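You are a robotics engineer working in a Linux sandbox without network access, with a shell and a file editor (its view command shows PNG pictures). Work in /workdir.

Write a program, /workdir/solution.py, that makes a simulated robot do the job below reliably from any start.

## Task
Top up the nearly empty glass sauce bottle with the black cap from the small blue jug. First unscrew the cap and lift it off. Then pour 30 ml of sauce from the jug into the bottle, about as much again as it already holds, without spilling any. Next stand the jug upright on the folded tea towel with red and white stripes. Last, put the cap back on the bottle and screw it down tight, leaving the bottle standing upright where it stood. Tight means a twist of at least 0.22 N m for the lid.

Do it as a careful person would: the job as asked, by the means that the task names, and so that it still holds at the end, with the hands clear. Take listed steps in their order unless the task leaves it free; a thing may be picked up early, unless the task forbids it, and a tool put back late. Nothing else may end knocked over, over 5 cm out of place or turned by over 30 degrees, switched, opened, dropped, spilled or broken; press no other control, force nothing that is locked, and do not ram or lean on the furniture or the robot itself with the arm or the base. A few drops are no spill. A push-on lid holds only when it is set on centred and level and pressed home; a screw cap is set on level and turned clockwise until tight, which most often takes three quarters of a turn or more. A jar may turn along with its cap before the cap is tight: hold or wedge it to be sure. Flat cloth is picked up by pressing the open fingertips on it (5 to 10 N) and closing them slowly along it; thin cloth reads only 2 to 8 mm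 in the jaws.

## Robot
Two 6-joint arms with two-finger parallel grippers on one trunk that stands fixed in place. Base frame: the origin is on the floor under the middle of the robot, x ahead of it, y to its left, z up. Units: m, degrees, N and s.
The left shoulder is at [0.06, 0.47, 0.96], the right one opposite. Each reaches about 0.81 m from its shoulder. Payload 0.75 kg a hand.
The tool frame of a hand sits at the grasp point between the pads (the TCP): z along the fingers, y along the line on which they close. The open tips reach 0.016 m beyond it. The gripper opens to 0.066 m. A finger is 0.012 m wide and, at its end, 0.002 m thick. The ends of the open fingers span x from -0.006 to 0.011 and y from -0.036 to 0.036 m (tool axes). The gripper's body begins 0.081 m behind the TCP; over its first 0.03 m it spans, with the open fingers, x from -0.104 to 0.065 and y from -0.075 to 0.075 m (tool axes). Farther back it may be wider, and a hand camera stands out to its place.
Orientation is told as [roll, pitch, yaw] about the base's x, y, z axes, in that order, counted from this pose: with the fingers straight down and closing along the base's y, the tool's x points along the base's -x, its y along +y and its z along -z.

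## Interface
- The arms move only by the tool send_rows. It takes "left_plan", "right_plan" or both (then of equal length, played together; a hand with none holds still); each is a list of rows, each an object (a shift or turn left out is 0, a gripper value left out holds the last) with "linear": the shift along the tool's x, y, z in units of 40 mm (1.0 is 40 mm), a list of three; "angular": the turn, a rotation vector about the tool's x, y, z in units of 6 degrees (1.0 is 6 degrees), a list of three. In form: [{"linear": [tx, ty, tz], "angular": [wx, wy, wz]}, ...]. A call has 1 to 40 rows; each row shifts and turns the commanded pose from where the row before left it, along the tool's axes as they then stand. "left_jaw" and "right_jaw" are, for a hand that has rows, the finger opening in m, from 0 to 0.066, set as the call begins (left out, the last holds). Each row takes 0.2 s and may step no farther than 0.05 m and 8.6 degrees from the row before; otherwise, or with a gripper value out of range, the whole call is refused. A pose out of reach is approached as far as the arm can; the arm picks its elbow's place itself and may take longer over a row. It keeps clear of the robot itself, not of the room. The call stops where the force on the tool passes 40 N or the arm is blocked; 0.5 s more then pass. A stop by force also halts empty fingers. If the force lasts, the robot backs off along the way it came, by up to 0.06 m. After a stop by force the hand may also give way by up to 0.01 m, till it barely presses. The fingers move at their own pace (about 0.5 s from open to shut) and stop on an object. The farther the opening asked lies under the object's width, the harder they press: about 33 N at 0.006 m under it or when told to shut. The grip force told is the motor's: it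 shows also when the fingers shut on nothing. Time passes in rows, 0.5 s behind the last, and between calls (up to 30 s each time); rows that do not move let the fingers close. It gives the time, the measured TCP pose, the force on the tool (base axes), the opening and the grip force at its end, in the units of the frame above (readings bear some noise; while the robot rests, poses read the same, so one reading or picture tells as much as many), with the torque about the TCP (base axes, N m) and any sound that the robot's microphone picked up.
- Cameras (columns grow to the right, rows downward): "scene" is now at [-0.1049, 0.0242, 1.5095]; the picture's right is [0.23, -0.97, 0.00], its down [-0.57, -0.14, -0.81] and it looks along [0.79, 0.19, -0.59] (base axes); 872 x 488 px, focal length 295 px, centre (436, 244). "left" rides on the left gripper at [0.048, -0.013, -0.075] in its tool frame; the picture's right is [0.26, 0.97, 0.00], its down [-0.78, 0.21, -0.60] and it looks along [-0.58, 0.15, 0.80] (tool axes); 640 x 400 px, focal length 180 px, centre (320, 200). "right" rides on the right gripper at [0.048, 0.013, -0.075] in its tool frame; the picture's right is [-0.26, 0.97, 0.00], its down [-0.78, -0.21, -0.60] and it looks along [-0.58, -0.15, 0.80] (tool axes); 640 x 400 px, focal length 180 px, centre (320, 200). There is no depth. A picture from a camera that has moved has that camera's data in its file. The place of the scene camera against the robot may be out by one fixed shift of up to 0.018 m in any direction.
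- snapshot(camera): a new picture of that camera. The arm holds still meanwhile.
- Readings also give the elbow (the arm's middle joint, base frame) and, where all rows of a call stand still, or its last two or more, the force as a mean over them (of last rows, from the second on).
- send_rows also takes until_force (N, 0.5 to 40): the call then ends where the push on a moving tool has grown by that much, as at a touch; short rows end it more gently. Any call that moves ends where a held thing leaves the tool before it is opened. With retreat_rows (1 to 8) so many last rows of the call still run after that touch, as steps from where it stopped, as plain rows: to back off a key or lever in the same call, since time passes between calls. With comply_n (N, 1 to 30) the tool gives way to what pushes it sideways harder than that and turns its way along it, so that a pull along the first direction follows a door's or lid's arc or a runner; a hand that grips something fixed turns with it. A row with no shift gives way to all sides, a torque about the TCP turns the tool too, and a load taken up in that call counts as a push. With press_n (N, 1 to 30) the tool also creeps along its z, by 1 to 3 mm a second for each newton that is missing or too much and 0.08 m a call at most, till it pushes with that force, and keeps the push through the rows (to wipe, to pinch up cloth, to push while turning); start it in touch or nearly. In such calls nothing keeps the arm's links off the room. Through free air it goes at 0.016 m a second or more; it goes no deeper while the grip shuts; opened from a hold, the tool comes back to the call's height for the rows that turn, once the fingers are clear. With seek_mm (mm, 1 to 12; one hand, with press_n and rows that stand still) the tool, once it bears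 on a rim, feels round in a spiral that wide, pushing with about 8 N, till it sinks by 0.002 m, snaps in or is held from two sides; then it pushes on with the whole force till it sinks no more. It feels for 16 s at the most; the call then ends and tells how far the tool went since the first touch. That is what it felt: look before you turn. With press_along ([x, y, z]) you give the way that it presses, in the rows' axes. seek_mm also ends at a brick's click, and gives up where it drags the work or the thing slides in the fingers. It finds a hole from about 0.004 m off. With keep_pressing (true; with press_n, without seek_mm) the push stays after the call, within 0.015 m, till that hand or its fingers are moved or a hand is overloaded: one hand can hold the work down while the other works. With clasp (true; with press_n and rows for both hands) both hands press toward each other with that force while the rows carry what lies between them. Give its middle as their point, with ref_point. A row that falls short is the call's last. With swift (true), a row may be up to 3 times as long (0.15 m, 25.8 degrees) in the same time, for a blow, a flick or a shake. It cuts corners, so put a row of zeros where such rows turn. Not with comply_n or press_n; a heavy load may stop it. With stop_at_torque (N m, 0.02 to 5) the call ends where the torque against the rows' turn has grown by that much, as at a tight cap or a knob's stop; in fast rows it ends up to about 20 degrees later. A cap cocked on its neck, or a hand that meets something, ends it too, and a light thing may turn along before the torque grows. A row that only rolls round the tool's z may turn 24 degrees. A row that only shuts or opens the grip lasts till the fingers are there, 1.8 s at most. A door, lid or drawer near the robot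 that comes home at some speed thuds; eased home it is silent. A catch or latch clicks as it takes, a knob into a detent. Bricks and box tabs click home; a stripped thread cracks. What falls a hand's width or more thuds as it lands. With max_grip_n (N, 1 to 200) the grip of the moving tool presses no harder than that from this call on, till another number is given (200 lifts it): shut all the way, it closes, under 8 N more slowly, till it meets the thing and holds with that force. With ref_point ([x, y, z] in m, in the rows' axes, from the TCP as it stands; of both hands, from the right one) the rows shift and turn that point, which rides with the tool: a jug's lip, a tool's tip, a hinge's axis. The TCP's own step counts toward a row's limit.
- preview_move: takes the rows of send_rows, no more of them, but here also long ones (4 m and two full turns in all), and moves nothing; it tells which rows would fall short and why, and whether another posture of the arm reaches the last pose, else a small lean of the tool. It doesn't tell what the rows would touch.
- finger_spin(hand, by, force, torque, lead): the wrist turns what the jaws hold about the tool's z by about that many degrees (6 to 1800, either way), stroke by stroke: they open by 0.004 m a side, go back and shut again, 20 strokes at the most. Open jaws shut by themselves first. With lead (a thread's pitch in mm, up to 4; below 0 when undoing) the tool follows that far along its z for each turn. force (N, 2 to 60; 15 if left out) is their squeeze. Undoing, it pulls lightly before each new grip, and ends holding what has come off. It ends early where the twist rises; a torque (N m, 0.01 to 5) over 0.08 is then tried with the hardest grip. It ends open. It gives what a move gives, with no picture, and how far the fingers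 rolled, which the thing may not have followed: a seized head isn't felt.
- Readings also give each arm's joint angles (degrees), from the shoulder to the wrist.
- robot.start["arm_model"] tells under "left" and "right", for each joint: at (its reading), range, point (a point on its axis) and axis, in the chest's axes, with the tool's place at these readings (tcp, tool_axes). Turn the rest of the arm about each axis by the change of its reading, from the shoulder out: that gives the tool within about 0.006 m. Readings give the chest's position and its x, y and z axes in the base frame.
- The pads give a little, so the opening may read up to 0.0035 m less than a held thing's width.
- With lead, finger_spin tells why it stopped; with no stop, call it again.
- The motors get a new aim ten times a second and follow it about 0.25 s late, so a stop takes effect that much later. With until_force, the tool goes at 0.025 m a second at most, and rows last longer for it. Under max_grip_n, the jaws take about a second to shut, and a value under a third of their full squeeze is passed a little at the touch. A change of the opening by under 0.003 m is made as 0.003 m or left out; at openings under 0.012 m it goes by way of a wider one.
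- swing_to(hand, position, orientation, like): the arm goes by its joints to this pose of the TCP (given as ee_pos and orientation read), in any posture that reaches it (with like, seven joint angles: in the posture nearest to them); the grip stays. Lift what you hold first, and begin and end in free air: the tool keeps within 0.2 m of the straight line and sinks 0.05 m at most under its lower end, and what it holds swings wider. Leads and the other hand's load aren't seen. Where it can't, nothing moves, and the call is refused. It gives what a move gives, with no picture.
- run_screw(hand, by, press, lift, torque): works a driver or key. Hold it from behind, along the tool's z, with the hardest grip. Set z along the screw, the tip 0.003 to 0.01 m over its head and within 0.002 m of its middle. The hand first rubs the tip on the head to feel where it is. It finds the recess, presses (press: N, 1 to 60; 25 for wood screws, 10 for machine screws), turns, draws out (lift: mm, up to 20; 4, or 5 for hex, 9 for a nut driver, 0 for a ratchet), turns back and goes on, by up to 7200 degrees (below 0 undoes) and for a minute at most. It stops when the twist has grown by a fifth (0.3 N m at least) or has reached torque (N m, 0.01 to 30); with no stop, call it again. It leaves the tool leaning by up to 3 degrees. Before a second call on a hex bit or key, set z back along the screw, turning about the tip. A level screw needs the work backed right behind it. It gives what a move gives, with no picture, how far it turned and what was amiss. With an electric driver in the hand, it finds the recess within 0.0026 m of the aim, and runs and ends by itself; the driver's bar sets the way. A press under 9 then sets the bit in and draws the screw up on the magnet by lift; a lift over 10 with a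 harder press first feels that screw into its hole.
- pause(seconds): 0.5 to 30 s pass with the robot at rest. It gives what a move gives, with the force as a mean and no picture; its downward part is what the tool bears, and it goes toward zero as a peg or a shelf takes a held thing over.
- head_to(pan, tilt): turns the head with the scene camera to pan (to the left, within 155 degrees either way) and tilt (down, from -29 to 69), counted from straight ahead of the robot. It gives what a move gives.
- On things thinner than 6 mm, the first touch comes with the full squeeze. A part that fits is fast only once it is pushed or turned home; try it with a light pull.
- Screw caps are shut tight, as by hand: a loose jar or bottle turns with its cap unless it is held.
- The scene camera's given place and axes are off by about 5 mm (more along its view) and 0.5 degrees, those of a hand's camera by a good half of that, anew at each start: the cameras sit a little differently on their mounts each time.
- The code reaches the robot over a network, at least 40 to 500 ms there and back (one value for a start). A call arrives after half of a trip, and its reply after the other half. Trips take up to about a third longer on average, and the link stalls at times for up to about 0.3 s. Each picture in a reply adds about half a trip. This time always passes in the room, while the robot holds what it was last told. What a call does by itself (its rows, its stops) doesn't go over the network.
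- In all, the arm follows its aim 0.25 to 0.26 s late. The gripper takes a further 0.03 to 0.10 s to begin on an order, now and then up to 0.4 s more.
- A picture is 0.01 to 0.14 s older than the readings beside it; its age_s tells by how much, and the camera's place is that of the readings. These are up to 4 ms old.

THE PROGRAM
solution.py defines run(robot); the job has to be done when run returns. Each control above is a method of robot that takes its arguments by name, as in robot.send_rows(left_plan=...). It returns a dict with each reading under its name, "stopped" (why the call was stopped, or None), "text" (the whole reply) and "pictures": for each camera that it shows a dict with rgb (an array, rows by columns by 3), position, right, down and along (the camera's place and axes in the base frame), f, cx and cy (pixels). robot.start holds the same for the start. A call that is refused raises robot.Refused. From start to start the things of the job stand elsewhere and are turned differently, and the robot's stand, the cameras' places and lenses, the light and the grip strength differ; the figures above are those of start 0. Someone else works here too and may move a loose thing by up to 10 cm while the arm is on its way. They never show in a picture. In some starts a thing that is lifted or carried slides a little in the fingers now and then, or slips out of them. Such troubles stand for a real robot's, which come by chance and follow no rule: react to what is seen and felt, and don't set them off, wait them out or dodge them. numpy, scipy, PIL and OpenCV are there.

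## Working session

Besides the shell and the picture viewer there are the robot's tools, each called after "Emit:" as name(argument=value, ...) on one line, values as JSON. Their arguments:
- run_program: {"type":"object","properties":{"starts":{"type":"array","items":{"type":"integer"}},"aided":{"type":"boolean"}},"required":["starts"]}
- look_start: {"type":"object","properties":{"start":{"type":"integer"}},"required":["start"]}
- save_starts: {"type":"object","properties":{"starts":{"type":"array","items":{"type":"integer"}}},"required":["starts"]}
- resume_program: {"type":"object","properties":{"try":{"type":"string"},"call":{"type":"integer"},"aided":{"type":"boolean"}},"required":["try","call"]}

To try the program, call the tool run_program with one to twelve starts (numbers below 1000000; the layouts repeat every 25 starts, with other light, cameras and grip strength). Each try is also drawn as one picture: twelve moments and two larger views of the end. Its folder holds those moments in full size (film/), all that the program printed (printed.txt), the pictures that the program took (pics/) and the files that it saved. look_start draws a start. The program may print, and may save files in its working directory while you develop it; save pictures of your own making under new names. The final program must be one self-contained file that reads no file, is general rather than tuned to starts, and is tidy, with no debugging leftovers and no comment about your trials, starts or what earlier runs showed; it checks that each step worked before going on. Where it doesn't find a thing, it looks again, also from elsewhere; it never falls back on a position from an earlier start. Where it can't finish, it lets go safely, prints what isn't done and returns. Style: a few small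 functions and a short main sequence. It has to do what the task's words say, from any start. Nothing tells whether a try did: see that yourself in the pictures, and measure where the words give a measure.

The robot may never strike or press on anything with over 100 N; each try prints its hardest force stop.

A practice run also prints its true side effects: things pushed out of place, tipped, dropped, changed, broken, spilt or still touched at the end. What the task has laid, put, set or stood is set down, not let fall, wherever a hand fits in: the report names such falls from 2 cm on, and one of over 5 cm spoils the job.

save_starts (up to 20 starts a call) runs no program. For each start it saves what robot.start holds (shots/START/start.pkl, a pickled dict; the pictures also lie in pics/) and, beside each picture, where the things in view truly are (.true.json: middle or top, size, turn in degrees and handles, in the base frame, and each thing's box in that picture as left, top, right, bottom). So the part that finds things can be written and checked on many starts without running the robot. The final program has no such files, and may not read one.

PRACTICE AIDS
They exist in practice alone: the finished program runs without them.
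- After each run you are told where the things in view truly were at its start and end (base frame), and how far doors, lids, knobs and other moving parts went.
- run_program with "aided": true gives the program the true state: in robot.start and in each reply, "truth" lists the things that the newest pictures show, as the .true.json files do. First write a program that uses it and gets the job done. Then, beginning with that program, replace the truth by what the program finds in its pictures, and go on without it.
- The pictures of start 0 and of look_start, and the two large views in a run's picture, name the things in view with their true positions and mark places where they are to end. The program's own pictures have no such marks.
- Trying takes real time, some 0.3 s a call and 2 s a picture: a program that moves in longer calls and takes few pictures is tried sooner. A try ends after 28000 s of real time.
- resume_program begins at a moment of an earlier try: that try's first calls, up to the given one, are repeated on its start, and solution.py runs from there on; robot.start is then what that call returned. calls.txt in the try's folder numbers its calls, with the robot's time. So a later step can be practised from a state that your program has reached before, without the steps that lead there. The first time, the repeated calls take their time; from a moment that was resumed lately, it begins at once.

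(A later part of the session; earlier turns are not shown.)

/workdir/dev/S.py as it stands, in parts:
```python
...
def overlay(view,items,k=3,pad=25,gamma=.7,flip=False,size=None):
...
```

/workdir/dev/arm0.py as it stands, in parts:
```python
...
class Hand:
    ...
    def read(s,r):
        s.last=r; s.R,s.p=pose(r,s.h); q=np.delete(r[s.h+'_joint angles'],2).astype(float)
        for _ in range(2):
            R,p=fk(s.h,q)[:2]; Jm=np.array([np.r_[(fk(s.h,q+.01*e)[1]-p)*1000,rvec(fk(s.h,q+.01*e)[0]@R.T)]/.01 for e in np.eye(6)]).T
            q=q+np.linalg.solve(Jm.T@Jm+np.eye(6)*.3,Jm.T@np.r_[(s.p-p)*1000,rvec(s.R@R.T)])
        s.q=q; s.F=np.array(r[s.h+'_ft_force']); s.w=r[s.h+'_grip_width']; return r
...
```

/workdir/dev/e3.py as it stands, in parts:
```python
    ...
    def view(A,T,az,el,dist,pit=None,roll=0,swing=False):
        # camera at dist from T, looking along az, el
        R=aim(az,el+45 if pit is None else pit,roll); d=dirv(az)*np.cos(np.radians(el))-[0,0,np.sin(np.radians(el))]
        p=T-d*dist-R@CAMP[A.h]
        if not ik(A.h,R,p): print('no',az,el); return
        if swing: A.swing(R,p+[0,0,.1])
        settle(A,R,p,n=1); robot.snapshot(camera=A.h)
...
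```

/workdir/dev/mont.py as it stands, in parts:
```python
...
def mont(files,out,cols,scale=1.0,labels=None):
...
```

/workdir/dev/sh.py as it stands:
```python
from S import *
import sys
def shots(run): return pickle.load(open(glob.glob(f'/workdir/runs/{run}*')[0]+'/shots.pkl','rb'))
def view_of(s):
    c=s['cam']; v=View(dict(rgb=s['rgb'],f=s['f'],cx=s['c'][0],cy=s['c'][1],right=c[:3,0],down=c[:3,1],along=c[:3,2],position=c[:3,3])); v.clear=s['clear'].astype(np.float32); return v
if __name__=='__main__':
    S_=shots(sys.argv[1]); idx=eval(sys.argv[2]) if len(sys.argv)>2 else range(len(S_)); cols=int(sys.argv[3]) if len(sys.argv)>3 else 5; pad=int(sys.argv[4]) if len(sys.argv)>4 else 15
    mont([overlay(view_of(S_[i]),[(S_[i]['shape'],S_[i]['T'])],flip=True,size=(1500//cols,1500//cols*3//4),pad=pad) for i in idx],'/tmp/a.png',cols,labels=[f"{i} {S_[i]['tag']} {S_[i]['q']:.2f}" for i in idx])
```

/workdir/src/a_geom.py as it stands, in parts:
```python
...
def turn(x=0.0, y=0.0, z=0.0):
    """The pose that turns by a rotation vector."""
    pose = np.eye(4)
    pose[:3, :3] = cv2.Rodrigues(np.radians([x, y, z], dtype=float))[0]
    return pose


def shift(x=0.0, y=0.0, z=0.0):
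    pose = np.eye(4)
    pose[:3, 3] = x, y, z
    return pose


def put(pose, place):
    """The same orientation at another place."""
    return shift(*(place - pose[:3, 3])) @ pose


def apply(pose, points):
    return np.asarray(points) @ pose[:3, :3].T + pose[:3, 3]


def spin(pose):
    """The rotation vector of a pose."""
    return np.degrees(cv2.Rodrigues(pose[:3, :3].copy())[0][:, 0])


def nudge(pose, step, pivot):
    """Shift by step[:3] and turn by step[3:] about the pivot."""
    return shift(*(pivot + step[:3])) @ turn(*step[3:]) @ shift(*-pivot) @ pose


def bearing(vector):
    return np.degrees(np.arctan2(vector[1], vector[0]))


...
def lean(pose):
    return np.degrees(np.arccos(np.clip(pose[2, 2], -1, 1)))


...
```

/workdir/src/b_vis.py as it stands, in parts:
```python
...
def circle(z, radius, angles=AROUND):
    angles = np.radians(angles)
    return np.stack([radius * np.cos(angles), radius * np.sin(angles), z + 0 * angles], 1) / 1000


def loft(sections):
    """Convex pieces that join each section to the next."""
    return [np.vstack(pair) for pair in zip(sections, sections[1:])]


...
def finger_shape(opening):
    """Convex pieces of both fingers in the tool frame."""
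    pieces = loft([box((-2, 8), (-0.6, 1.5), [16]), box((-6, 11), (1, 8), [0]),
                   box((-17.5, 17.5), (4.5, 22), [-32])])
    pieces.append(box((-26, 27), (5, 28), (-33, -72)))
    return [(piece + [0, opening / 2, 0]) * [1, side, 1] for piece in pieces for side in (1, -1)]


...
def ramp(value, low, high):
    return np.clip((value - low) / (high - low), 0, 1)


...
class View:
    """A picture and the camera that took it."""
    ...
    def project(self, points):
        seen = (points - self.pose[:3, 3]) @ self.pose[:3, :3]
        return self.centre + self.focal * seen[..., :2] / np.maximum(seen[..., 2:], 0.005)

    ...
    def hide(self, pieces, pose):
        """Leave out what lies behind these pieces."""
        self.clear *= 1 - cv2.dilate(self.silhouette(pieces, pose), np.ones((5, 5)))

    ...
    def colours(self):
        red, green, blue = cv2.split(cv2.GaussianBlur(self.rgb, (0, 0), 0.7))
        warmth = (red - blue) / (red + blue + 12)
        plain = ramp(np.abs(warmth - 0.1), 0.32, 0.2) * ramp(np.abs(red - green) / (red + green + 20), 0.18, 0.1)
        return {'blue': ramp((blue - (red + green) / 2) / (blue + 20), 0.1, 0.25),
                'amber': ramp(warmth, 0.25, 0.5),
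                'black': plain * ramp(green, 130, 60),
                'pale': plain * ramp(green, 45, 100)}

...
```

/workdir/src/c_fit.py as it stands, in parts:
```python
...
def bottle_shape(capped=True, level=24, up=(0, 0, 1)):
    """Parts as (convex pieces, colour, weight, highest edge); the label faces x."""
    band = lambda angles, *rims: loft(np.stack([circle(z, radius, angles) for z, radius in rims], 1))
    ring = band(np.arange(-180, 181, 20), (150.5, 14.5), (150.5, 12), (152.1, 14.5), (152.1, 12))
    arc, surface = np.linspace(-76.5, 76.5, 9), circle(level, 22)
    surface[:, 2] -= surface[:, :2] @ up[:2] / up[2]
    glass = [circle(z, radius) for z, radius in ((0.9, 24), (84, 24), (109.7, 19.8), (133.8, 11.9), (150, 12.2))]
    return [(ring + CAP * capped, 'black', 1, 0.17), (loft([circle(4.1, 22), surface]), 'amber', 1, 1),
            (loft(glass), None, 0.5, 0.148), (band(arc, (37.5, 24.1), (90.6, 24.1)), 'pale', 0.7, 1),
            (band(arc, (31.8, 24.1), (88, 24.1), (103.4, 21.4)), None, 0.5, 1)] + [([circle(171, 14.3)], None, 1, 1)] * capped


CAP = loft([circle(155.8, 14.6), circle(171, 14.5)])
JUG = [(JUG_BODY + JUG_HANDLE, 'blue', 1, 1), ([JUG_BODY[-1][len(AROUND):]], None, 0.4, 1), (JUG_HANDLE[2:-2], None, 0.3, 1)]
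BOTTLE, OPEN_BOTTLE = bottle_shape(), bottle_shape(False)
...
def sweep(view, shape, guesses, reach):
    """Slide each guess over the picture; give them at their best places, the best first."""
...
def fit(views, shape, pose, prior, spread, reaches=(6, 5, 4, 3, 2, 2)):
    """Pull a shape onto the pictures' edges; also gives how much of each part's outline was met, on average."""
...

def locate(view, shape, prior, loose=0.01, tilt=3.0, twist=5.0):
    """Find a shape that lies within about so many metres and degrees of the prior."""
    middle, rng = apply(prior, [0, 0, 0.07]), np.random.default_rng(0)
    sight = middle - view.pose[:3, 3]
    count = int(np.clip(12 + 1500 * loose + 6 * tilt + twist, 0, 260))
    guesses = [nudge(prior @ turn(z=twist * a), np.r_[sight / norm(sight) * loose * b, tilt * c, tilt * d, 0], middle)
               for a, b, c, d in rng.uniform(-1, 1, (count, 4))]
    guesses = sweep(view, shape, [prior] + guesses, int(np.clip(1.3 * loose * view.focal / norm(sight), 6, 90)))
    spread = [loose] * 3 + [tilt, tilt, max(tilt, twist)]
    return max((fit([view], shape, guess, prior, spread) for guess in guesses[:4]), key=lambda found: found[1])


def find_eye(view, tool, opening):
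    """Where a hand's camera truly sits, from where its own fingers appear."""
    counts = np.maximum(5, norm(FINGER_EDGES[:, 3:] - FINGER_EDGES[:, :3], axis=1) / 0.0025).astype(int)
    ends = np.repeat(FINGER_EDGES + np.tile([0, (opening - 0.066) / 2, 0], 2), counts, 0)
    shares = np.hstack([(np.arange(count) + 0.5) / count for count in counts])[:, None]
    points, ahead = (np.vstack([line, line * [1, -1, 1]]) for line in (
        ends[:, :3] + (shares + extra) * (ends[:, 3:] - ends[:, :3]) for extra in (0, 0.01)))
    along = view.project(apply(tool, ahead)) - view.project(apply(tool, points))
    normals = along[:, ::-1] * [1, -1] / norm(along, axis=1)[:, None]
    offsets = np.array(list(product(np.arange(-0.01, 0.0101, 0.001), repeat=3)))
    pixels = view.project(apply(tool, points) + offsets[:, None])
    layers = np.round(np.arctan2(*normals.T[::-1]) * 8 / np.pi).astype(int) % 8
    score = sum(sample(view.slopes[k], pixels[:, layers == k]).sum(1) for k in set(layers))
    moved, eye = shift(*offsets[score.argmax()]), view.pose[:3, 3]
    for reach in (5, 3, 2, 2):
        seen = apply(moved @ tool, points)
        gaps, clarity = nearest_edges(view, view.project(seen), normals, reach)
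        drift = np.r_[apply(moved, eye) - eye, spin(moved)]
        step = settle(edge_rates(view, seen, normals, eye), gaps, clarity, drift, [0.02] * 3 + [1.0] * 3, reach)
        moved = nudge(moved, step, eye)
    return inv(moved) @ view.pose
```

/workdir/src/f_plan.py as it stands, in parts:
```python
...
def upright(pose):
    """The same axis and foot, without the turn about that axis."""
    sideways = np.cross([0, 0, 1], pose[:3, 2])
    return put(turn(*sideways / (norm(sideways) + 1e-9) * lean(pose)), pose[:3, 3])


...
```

View /tmp/a.png

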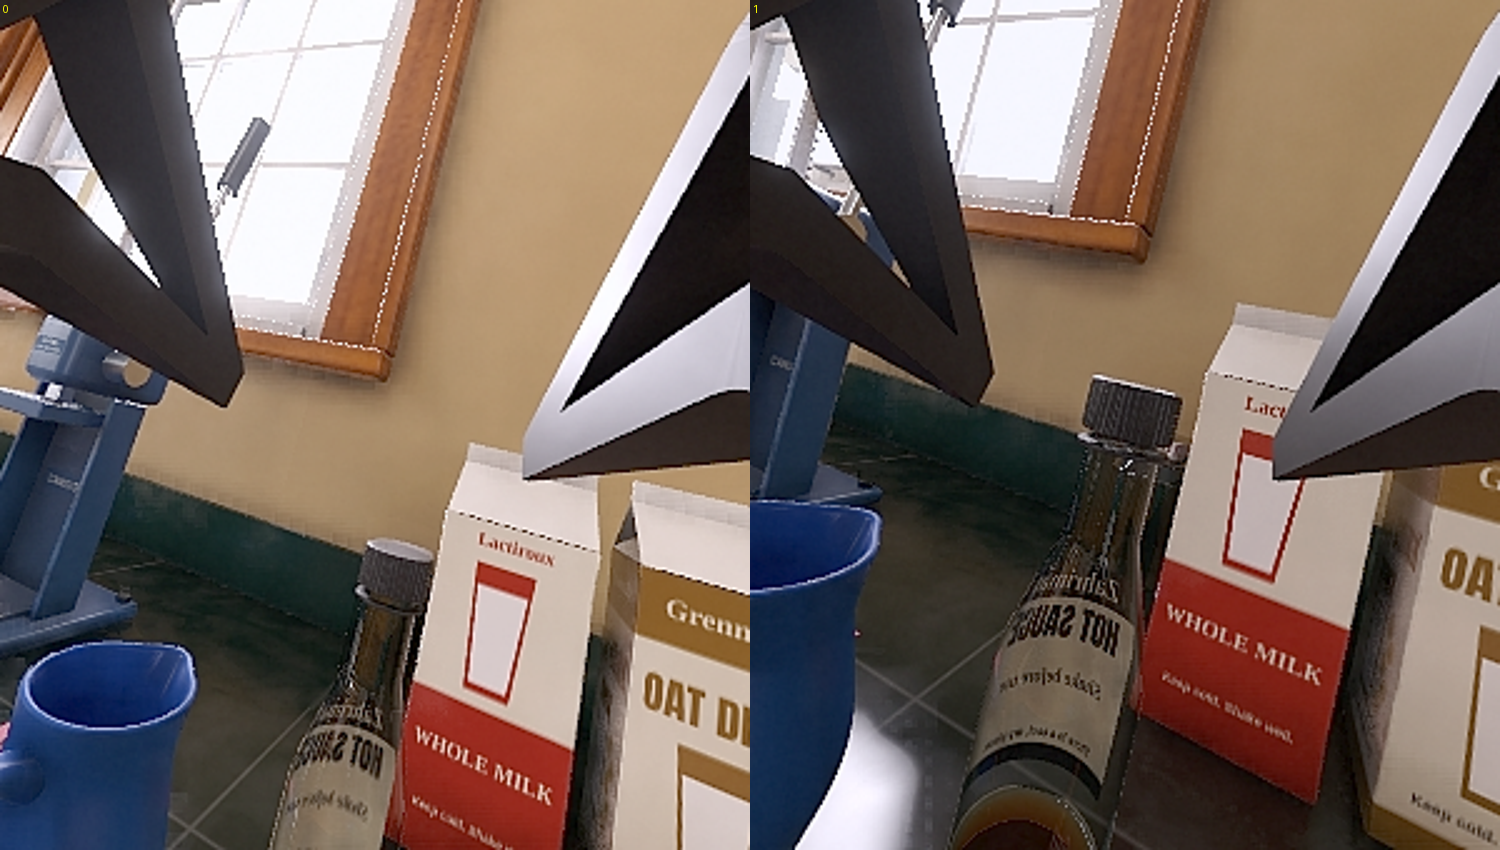

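```bash
cd /workdir/dev; cat > many.py <<'EOF'
from sh import *
import time
S_=shots(sys.argv[1]); ims=[]; lab=[]
rng=np.random.default_rng(1)
for i in eval(sys.argv[2]):
    s=S_[i]; v=view_of(s); sh=eval(sys.argv[3]) if sys.argv[3] else s['shape']; g=s['T']
    mid=apply(g,[0,0,.14]); res=[]; t=time.time()
    G=[nudge(put(np.eye(4),g[:3,3]+(mid-g[:3,3]-[0,0,.14]))@turn(z=bearing(g[:3,0])+rng.uniform(-25,25)),np.r_[rng.normal(0,.006,3),rng.normal(0,4,2),0],mid) for k in range(150)]
    G=sweep(v,sh,G,14)
    print('sweep',time.time()-t); t=time.time()
    for k,p in enumerate(G):
        T,q=fit([v],sh,p,p,[.05]*3+[7,7,20],(4,3,3,2,2)); res.append((q,k,T,fit.met))
    print('fit',(time.time()-t)/len(G))
    res.sort(key=lambda r:-r[0])
    for q,k,T,m in res[:6]+res[10:60:10]: print(i,k,round(q,3),m,(apply(T,[0,0,.14])*1000).round(1),spin(upright(T)).round(1),round(bearing(T[:3,0])))
    for q,k,T,m in res[:1]+res[20:21]: ims.append(overlay(v,[(sh,T)],flip=True,size=(380,680),pad=15))
mont(ims,'/tmp/a.png',4)
EOF
python3 many.py 020 "[0,1]" BOTTLE
```

```text
sweep 1.0709829330444336
fit 0.05377787590026856
0 46 0.452 [0.32 0.37 0.3  0.57 0.64] [ 526.    81.3 1065.7] [-0.2 -4.3  0. ] 49
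0 3 0.447 [0.32 0.37 0.29 0.57 0.63] [ 524.4   81.  1066. ] [-0.3 -4.8  0. ] 50
0 78 0.439 [0.31 0.38 0.3  0.57 0.59] [ 529.1   81.7 1065.1] [-0.  -3.3  0. ] 48
0 17 0.434 [0.31 0.4  0.34 0.61 0.49] [ 526.1   80.8 1062.5] [-3.   6.4  0. ] 55
0 63 0.433 [0.33 0.38 0.28 0.51 0.58] [ 525.1   81.7 1065.9] [ 1.2 -3.7  0. ] 43
0 84 0.433 [0.28 0.4  0.27 0.66 0.59] [ 527.8   81.6 1061.6] [-1.5  8.4  0. ] 48
0 80 0.428 [0.31 0.38 0.28 0.66 0.51] [ 523.7   81.  1062.6] [-1.7  6.6  0. ] 50
0 9 0.412 [0.33 0.38 0.19 0.5  0.63] [ 526.8   81.4 1065.5] [-0.2 -3.9  0. ] 65
0 31 0.4 [0.32 0.38 0.2  0.6  0.49] [ 525.    81.6 1064.7] [ 0.2 -0.2  0. ] 45
0 103 0.387 [0.26 0.4  0.16 0.6  0.59] [ 529.    81.9 1061.3] [-1.5  9.   0. ] 62
0 54 0.374 [0.31 0.41 0.26 0.61 0.31] [ 527.6   81.3 1060.4] [-1.3  0.6  0. ] 51
sweep 0.7728207111358643
fit 0.051274441083272296
1 2 0.361 [0.24 0.29 0.35 0.14 0.41 0.76] [ 539.3   87.1 1060.7] [-0.2  0.1  0. ] 42
1 10 0.356 [0.23 0.3  0.36 0.15 0.41 0.73] [ 540.5   87.2 1060.6] [-0.1  0.7 -0. ] 41
1 9 0.355 [0.24 0.28 0.34 0.14 0.4  0.76] [ 539.1   87.  1060.7] [-0.1  0.   0. ] 41
1 18 0.348 [0.23 0.29 0.36 0.13 0.43 0.67] [ 543.6   87.9 1061.3] [-0.6  2.5  0. ] 41
1 12 0.344 [0.23 0.34 0.09 0.52 0.68] [ 521.8   78.5 1060.8] [-0.1  0.1  0. ] 57
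1 50 0.34 [0.22 0.36 0.09 0.52 0.67] [ 521.7   77.9 1060.8] [0.2 0.1 0. ] 58
1 19 0.316 [0.3  0.3  0.09 0.48 0.45] [ 534.3   84.8 1059.7] [-2.8  5.4  0. ] 52
1 25 0.304 [0.24 0.17 0.34 0.1  0.43 0.67] [ 541.2   85.4 1060.7] [1.3 0.1 0. ] 60
1 4 0.293 [0.32 0.09 0.29 0.09 0.49 0.74] [ 533.3   85.1 1060.7] [-1.4  0.2  0. ] 50
1 35 0.289 [0.33 0.1  0.3  0.09 0.39 0.68] [ 534.9   86.  1061.4] [ 0.3 -2.6  0. ] 74
1 53 0.273 [0.31 0.11 0.28 0.05 0.36 0.76] [ 534.8   85.8 1060.7] [-1.1 -0.3  0. ] 64
```

View /tmp/a.png

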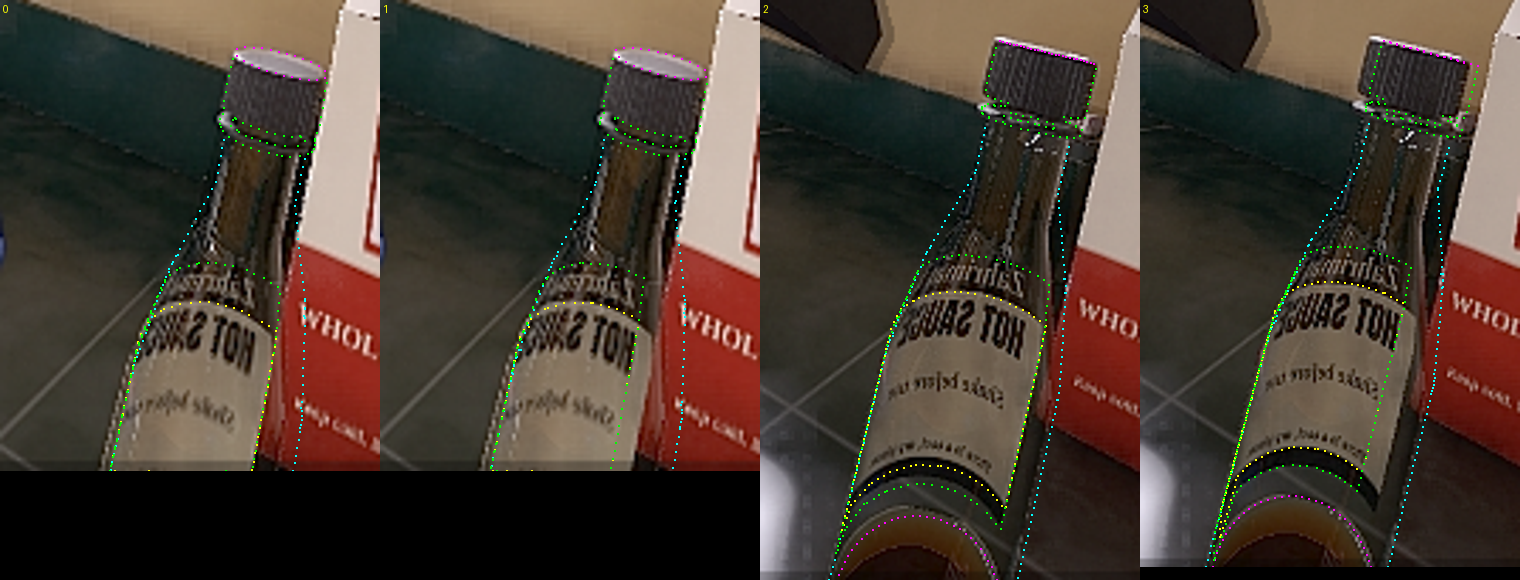

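```bash
cd /workdir/dev; cat > many2.py <<'EOF'
from sh import *
S_=shots('020'); ims=[]
s=S_[1]; v=view_of(s); sh=BOTTLE
for ty in (-3,-5,-7,-9):
  res=[]
  for dx in np.arange(-.008,.016,.002):
    for tx in (-1,1,3):
      for yaw in (34,44):
        p=shift(.534+dx,.085+dx*.4,1.0607)@turn(tx,ty,0)@turn(z=yaw)@shift(z=-.14)
        p=sweep(v,sh,[p],6)[0]
        T,q=fit([v],sh,p,p,[.05]*3+[7,.1,20],(2,2,2)); res.append((q,T,fit.met))
  res.sort(key=lambda r:-r[0])
  for q,T,m in res[:2]: print(round(q,3),m,(apply(T,[0,0,.14])*1000).round(1),spin(upright(T)).round(1),round(bearing(T[:3,0])))
  ims.append(overlay(v,[(sh,res[0][1])],flip=True,size=(380,780),pad=15))
mont(ims,'/tmp/a.png',4)
EOF
python3 many2.py
```

```text
0.338 [0.32 0.15 0.29 0.18 0.45 0.69] [ 533.6   85.9 1061.5] [ 0.8 -2.9  0. ] 40
0.324 [0.32 0.12 0.31 0.17 0.44 0.7 ] [ 533.8   85.8 1061.5] [ 0.7 -3.   0. ] 41
0.279 [0.22 0.12 0.27 0.17 0.39 0.51] [ 529.1   85.  1061.5] [ 1. -5. -0.] 42
0.276 [0.23 0.13 0.27 0.13 0.45 0.49] [ 528.4   83.2 1061.6] [ 1. -5.  0.] 47
0.246 [0.22 0.08 0.27 0.15 0.4  0.43] [ 527.5   84.4 1061. ] [ 0.7 -7.   0. ] 45
0.246 [0.28 0.06 0.37 0.1  0.45 0.42] [ 534.6   86.1 1061.3] [ 1.7 -6.9  0. ] 39
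0.227 [0.28 0.06 0.37 0.09 0.38 0.33] [ 533.6   85.9 1063.2] [ 2.4 -8.9  0. ] 37
0.22 [0.2  0.05 0.34 0.09 0.42 0.4 ] [ 529.    85.1 1060.4] [ 2.5 -8.9  0. ] 37
```

View /tmp/a.png

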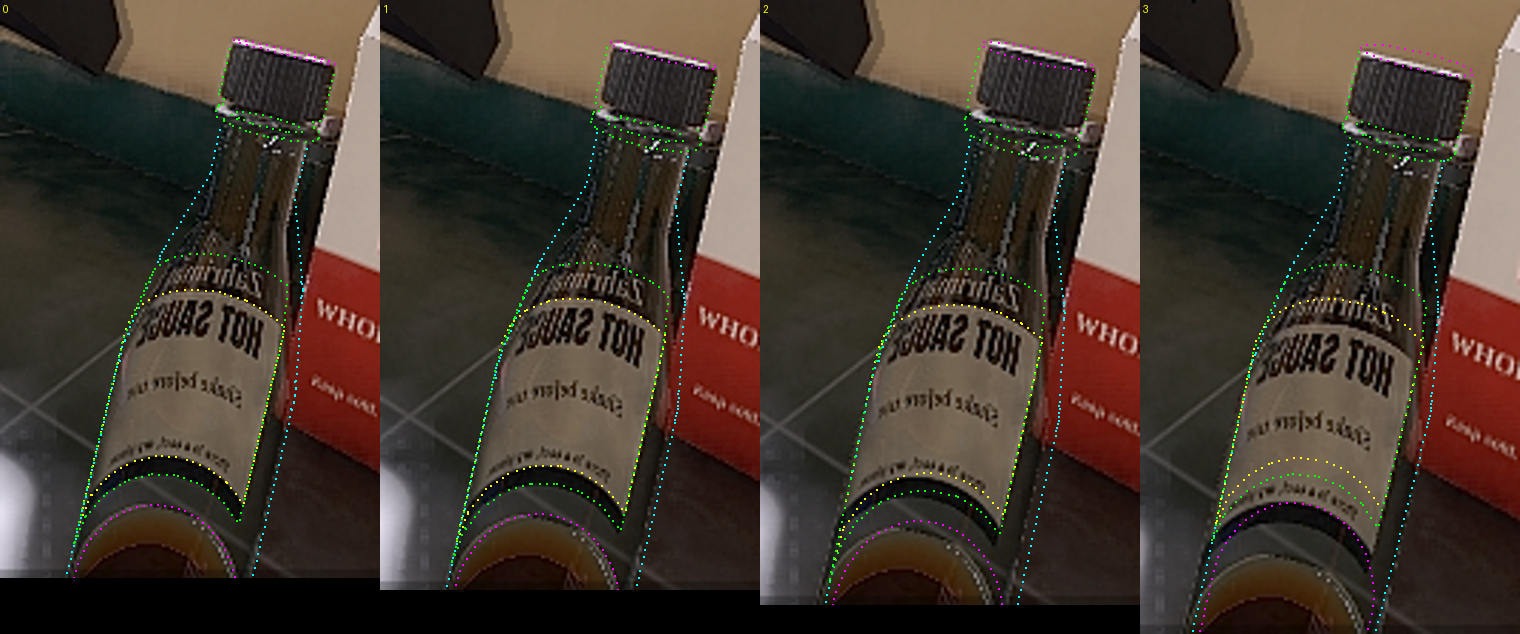

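```bash
cd /workdir/dev; cat > old.py <<'EOF'
from sh import *
def old_view(s):
    c=s['cam']; v=View(dict(rgb=s['rgb'],f=s['f'],cx=320,cy=200,right=c[:3,0],down=c[:3,1],along=c[:3,2],position=c[:3,3]))
    v.hide(finger_shape(s['opening']),s['tool']); v.clear[362:]=0; return v
if __name__=='__main__':
  ims=[]
  for run,i in (('013_start0',6),('013_start7',7),('014_start12',2),('014_start15',3),('017_start12',3)):
    s=shots(run)[i]; v=old_view(s); T,q=locate(v,BOTTLE,s['T'],.005,3,10); print(run,i,q,fit.met)
    ims.append(overlay(v,[(BOTTLE,T)],flip=True,size=(300,800),pad=8))
  mont(ims,'/tmp/a.png',5)
EOF
python3 old.py
```

```text
013_start0 6 0.33721634504340053 [0.22 0.2  0.49 0.43 0.52 0.3 ]
013_start7 7 0.2537946037701485 [0.11 0.17 0.3  0.28 0.38 0.29]
014_start12 2 0.3110322072385527 [0.14 0.25 0.35 0.46 0.49 0.28]
014_start15 3 0.20234605241202072 [0.08 0.15 0.38 0.08 0.37 0.3 ]
017_start12 3 0.29853863507798245 [0.12 0.1  0.49 0.48 0.55 0.44]
```

View /tmp/a.png

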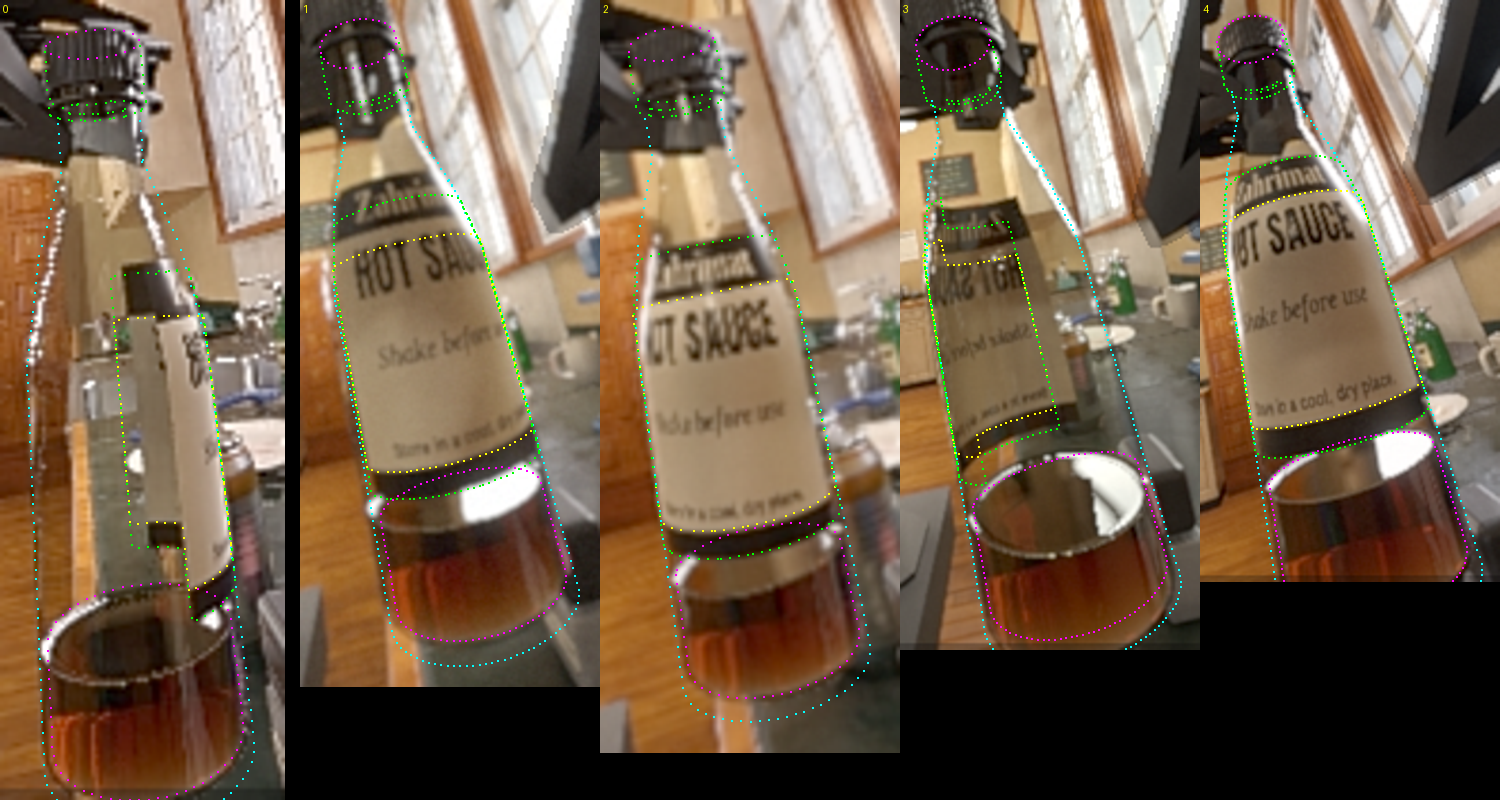

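```bash
cd /workdir/dev; python3 -c "
from old import *
for run,i in (('013_start0',6),('014_start12',0),('014_start12',2),('017_start12',3),('017_start12',6)):
    s=shots(run)[i]; v=old_view(s); T,q=locate(v,BOTTLE,s['T'],.005,3,10)
    print([ (t['name'],t.get('box'),t.get('camera'),[k for k in t if 'box' in k]) for t in s['truth'] if t['name'] in('hot sauce bottle','lid')])
    for P in (np.vstack(BOTTLE[2][0]),np.vstack(CAP)):
        u=v.project(apply(T,P)); print('   ',u.min(0).round(1),u.max(0).round(1))
s=shots('020')[1]; print([ (t['name'],t.get('box')) for t in s['truth'] if t['name'] in('hot sauce bottle','lid')])
v=view_of(s); T=shift(.5336,.0859,1.0615)@turn(.8,-2.9,0)@shift(z=-.14)
for P in (np.vstack(BOTTLE[2][0]),np.vstack(CAP)):
        u=v.project(apply(T,P)); print('   ',u.min(0).round(1),u.max(0).round(1))
print(s['truth'][:2])
"
```

```text
[('hot sauce bottle', None, None, []), ('lid', None, None, [])]
    [289.1  -7.7] [348.7 183.2]
    [317.8 182.5] [344.  202.4]
[('hot sauce bottle', None, None, []), ('lid', None, None, [])]
    [294.9 -64.6] [369.2 134.1]
    [287.9 129.8] [319.4 154.4]
[('hot sauce bottle', None, None, []), ('lid', None, None, [])]
    [279.   24.6] [343.2 197. ]
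    [319.5 193.9] [345.4 214.8]
[('hot sauce bottle', None, None, []), ('lid', None, None, [])]
    [234. -34.] [350.5 236.8]
    [320.4 223.1] [354.4 257. ]
[('hot sauce bottle', None, None, []), ('lid', None, None, [])]
    [303.6  84.5] [340.3 137.4]
    [310.7 110.8] [342.1 146.8]
[('hot sauce bottle', None), ('lid', None), ('lid', None)]
    [305.8 -82. ] [400.5 164. ]
    [296.6 161. ] [337.7 190.1]
[{'name': 'hot sauce bottle', 'centre': [0.542, 0.097, 0.999], 'size': [0.048, 0.048, 0.168], 'yaw': 124.0, 'tilt': 0, 'foot_top_z': [0.915, 1.083]}, {'name': 'cream jug', 'centre': [0.482, 0.187, 0.965], 'size': [0.115, 0.075, 0.1], 'yaw': 180.0, 'tilt': 0, 'foot_top_z': [0.915, 1.015], 'handles': [[0.429, 0.187, 0.979]]}]
```

```bash
cd /workdir; ls runs/020_start0/pics runs/017_start12/pics | head -40; ls runs/020_start0/film; cat runs/020_start0/calls.txt | cut -c1-150 | head -20
```

```text
runs/017_start12/pics:
000_left.json
000_left.png
000_right.json
000_right.png
000_scene.json
000_scene.png
005_left.json
005_left.png
008_left.json
008_left.png
020_right.json
020_right.png
022_right.json
022_right.png
031_right.json
031_right.png
038_right.json
038_right.png
041_left.json
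041_left.png
045_left.json
045_left.png
047_left.json
047_left.png
051_left.json
051_left.png
056_left.json
056_left.png
059_right.json
059_right.png
061_left.json
061_left.png

runs/020_start0/pics:
000_left.json
000_left.png
000_right.json
000_right.png
000_scene.json
00_0s.png
01_1s.png
02_1s.png
03_12s.png
04_18s.png
05_18s.png
06_24s.png
07_24s.png
08_30s.png
09_37s.png
10_37s.png
11_40s.png
1 0.9 s snapshot
2 12.3 s send_rows
3 12.7 s snapshot
4 17.8 s send_rows
5 19.8 s send_rows
6 21.8 s send_rows
7 23.7 s send_rows
8 24.2 s snapshot
9 28.4 s send_rows
10 30.4 s send_rows
11 32.4 s send_rows
12 34.4 s send_rows
13 36.5 s send_rows
14 39.4 s send_rows
```

```bash
cd /workdir; python3 - <<'EOF'
import re
p='src/b_vis.py'; s=open(p).read()
s=s.replace("""        return {'blue': ramp((blue - (red + green) / 2) / (blue + 20), 0.1, 0.25),
                'amber': ramp(warmth, 0.25, 0.5),
                'black': plain * ramp(green, 130, 60),
                'pale': plain * ramp(green, 45, 100)}""","""        standout = np.log((green + 8) / np.exp(cv2.GaussianBlur(np.log(green + 8), (0, 0), 3)))
        return {'blue': ramp((blue - (red + green) / 2) / (blue + 20), 0.1, 0.25),
                'amber': ramp(warmth, 0.25, 0.5),
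                'black': plain * ramp(green, 130, 60),
                'dark': ramp(standout, 0.1, -0.2),
                'pale': ramp(standout, -0.1, 0.2) * (0.5 + plain / 2)}""")
open(p,'w').write(s)
p='src/c_fit.py'; s=open(p).read()
a=s.index("    return [(ring + CAP"); b=s.index("CAP = loft")
s=s[:a]+"""    bands = band(arc, (31.8, 24.1), (37.5, 24.1)) + band(arc, (90.6, 23.7), (103.4, 21.4))
    return [(ring + CAP * capped, 'black', 1, 0.17), (loft([circle(4.1, 22), surface]), 'amber', 1, 1),
            (loft(glass), None, 0.3, 0.148), (band(arc, (37.5, 24.1), (90.6, 24.1)), 'pale', 0.7, 1),
            (bands, 'dark', 0.7, 1)] + [([circle(171, 14.3)], None, 1, 1)] * capped


"""+s[b:]
a=s.index("def locate("); b=s.index("def find_eye")
s=s[:a]+'''def locate(view, shape, prior, loose=0.01, tilt=3.0, twist=5.0):
    """Find a shape that lies within about so many metres and degrees of the prior."""
    spread, rng, found = [loose] * 3 + [tilt, tilt, max(tilt, twist)], np.random.default_rng(0), [(prior, 0)]
    for far, askew, round_ in ((loose, tilt, twist), (min(loose, 0.008), min(tilt, 4), min(twist, 12))):
        pose = max(found, key=lambda entry: entry[1])[0]
        middle = apply(pose, [0, 0, 0.07])
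        sight = middle - view.pose[:3, 3]
        draws = rng.uniform(-1, 1, (int(min(12 + 1500 * far + 6 * askew + round_, 260)), 4))
        guesses = [nudge(pose @ turn(z=round_ * a), np.r_[sight / norm(sight) * far * b, askew * c, askew * d, 0], middle)
                   for a, b, c, d in draws]
        guesses = sweep(view, shape, [pose] + guesses, int(np.clip(1.3 * far * view.focal / norm(sight), 6, 90)))
        found += [fit([view], shape, guess, prior, spread, (5, 4, 3, 2, 2)) for guess in guesses[:6]]
    return max(found, key=lambda entry: entry[1])


'''+s[b:]
open(p,'w').write(s)
EOF
cd dev; cat > cons.py <<'EOF'
from old import *
import time
def items():
    for run in ('013_start0','013_start7','014_start12','014_start15','017_start12'):
        for i,s in enumerate(shots(run)):
            if s['tag'] in sys.argv[1].split(','): yield f"{run[:3]}{run[9:]} {i} {s['tag']}",old_view(s),s['T']
    if 'pick' in sys.argv[1]:
        for i,s in enumerate(shots('020')): yield f'020 {i}',view_of(s),s['T']
rng=np.random.default_rng(0); ims=[]; labs=[]
for name,v,T0 in items():
    R=[]; t=time.time()
    for k in range(3):
        g=nudge(T0@turn(z=rng.uniform(-12,12)),np.r_[rng.uniform(-.012,.012,3),rng.uniform(-4,4,2),0],apply(T0,[0,0,.1]))
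        T,q=locate(v,BOTTLE,g,.03,7,20); R.append((q,T))
    R.sort(key=lambda r:-r[0]); B=R[0][1]
    print(name,round((time.time()-t)/3,1),' | '.join(f"{q:.2f} {norm(apply(T,[0,0,.1])-apply(B,[0,0,.1]))*1000:.1f} {lean(inv(B)@T):.1f}" for q,T in R),flush=True)
    ims.append(overlay(v,[(BOTTLE,B)],flip=True,size=(210,430),pad=8)); labs.append(name)
mont(ims,'/tmp/a.png',7,labels=labs)
EOF
python3 cons.py pick
```

```text
0130 0 pick 1.8 0.44 0.0 0.0 | 0.44 0.9 0.4 | 0.44 0.4 0.2
0130 1 pick 1.9 0.35 0.0 0.0 | 0.35 0.1 0.1 | 0.35 0.2 0.1
0130 2 pick 2.1 0.54 0.0 0.0 | 0.54 0.0 0.0 | 0.54 0.0 0.1
0137 0 pick 1.8 0.48 0.0 0.0 | 0.48 2.0 0.7 | 0.47 3.0 1.0
0137 1 pick 1.8 0.46 0.0 0.0 | 0.46 0.2 0.1 | 0.46 0.1 0.1
0137 2 pick 1.8 0.54 0.0 0.0 | 0.53 0.6 0.4 | 0.51 1.4 0.8
01412 0 pick 1.7 0.45 0.0 0.0 | 0.45 0.2 0.0 | 0.45 0.4 0.2
01412 1 pick 1.9 0.52 0.0 0.0 | 0.52 0.3 0.2 | 0.52 0.2 0.1
01415 0 pick 1.6 0.25 0.0 0.0 | 0.25 0.2 0.1 | 0.24 0.3 0.1
01415 1 pick 1.9 0.24 0.0 0.0 | 0.24 0.2 0.5 | 0.19 14.4 7.3
01712 0 pick 1.7 0.45 0.0 0.0 | 0.45 0.3 0.1 | 0.45 0.1 0.1
01712 1 pick 1.8 0.38 0.0 0.0 | 0.37 0.0 0.0 | 0.23 12.6 4.6
020 0 1.8 0.38 0.0 0.0 | 0.37 2.8 1.6 | 0.34 27.9 5.7
020 1 1.9 0.39 0.0 0.0 | 0.37 5.6 3.1 | 0.28 2.6 10.4
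```

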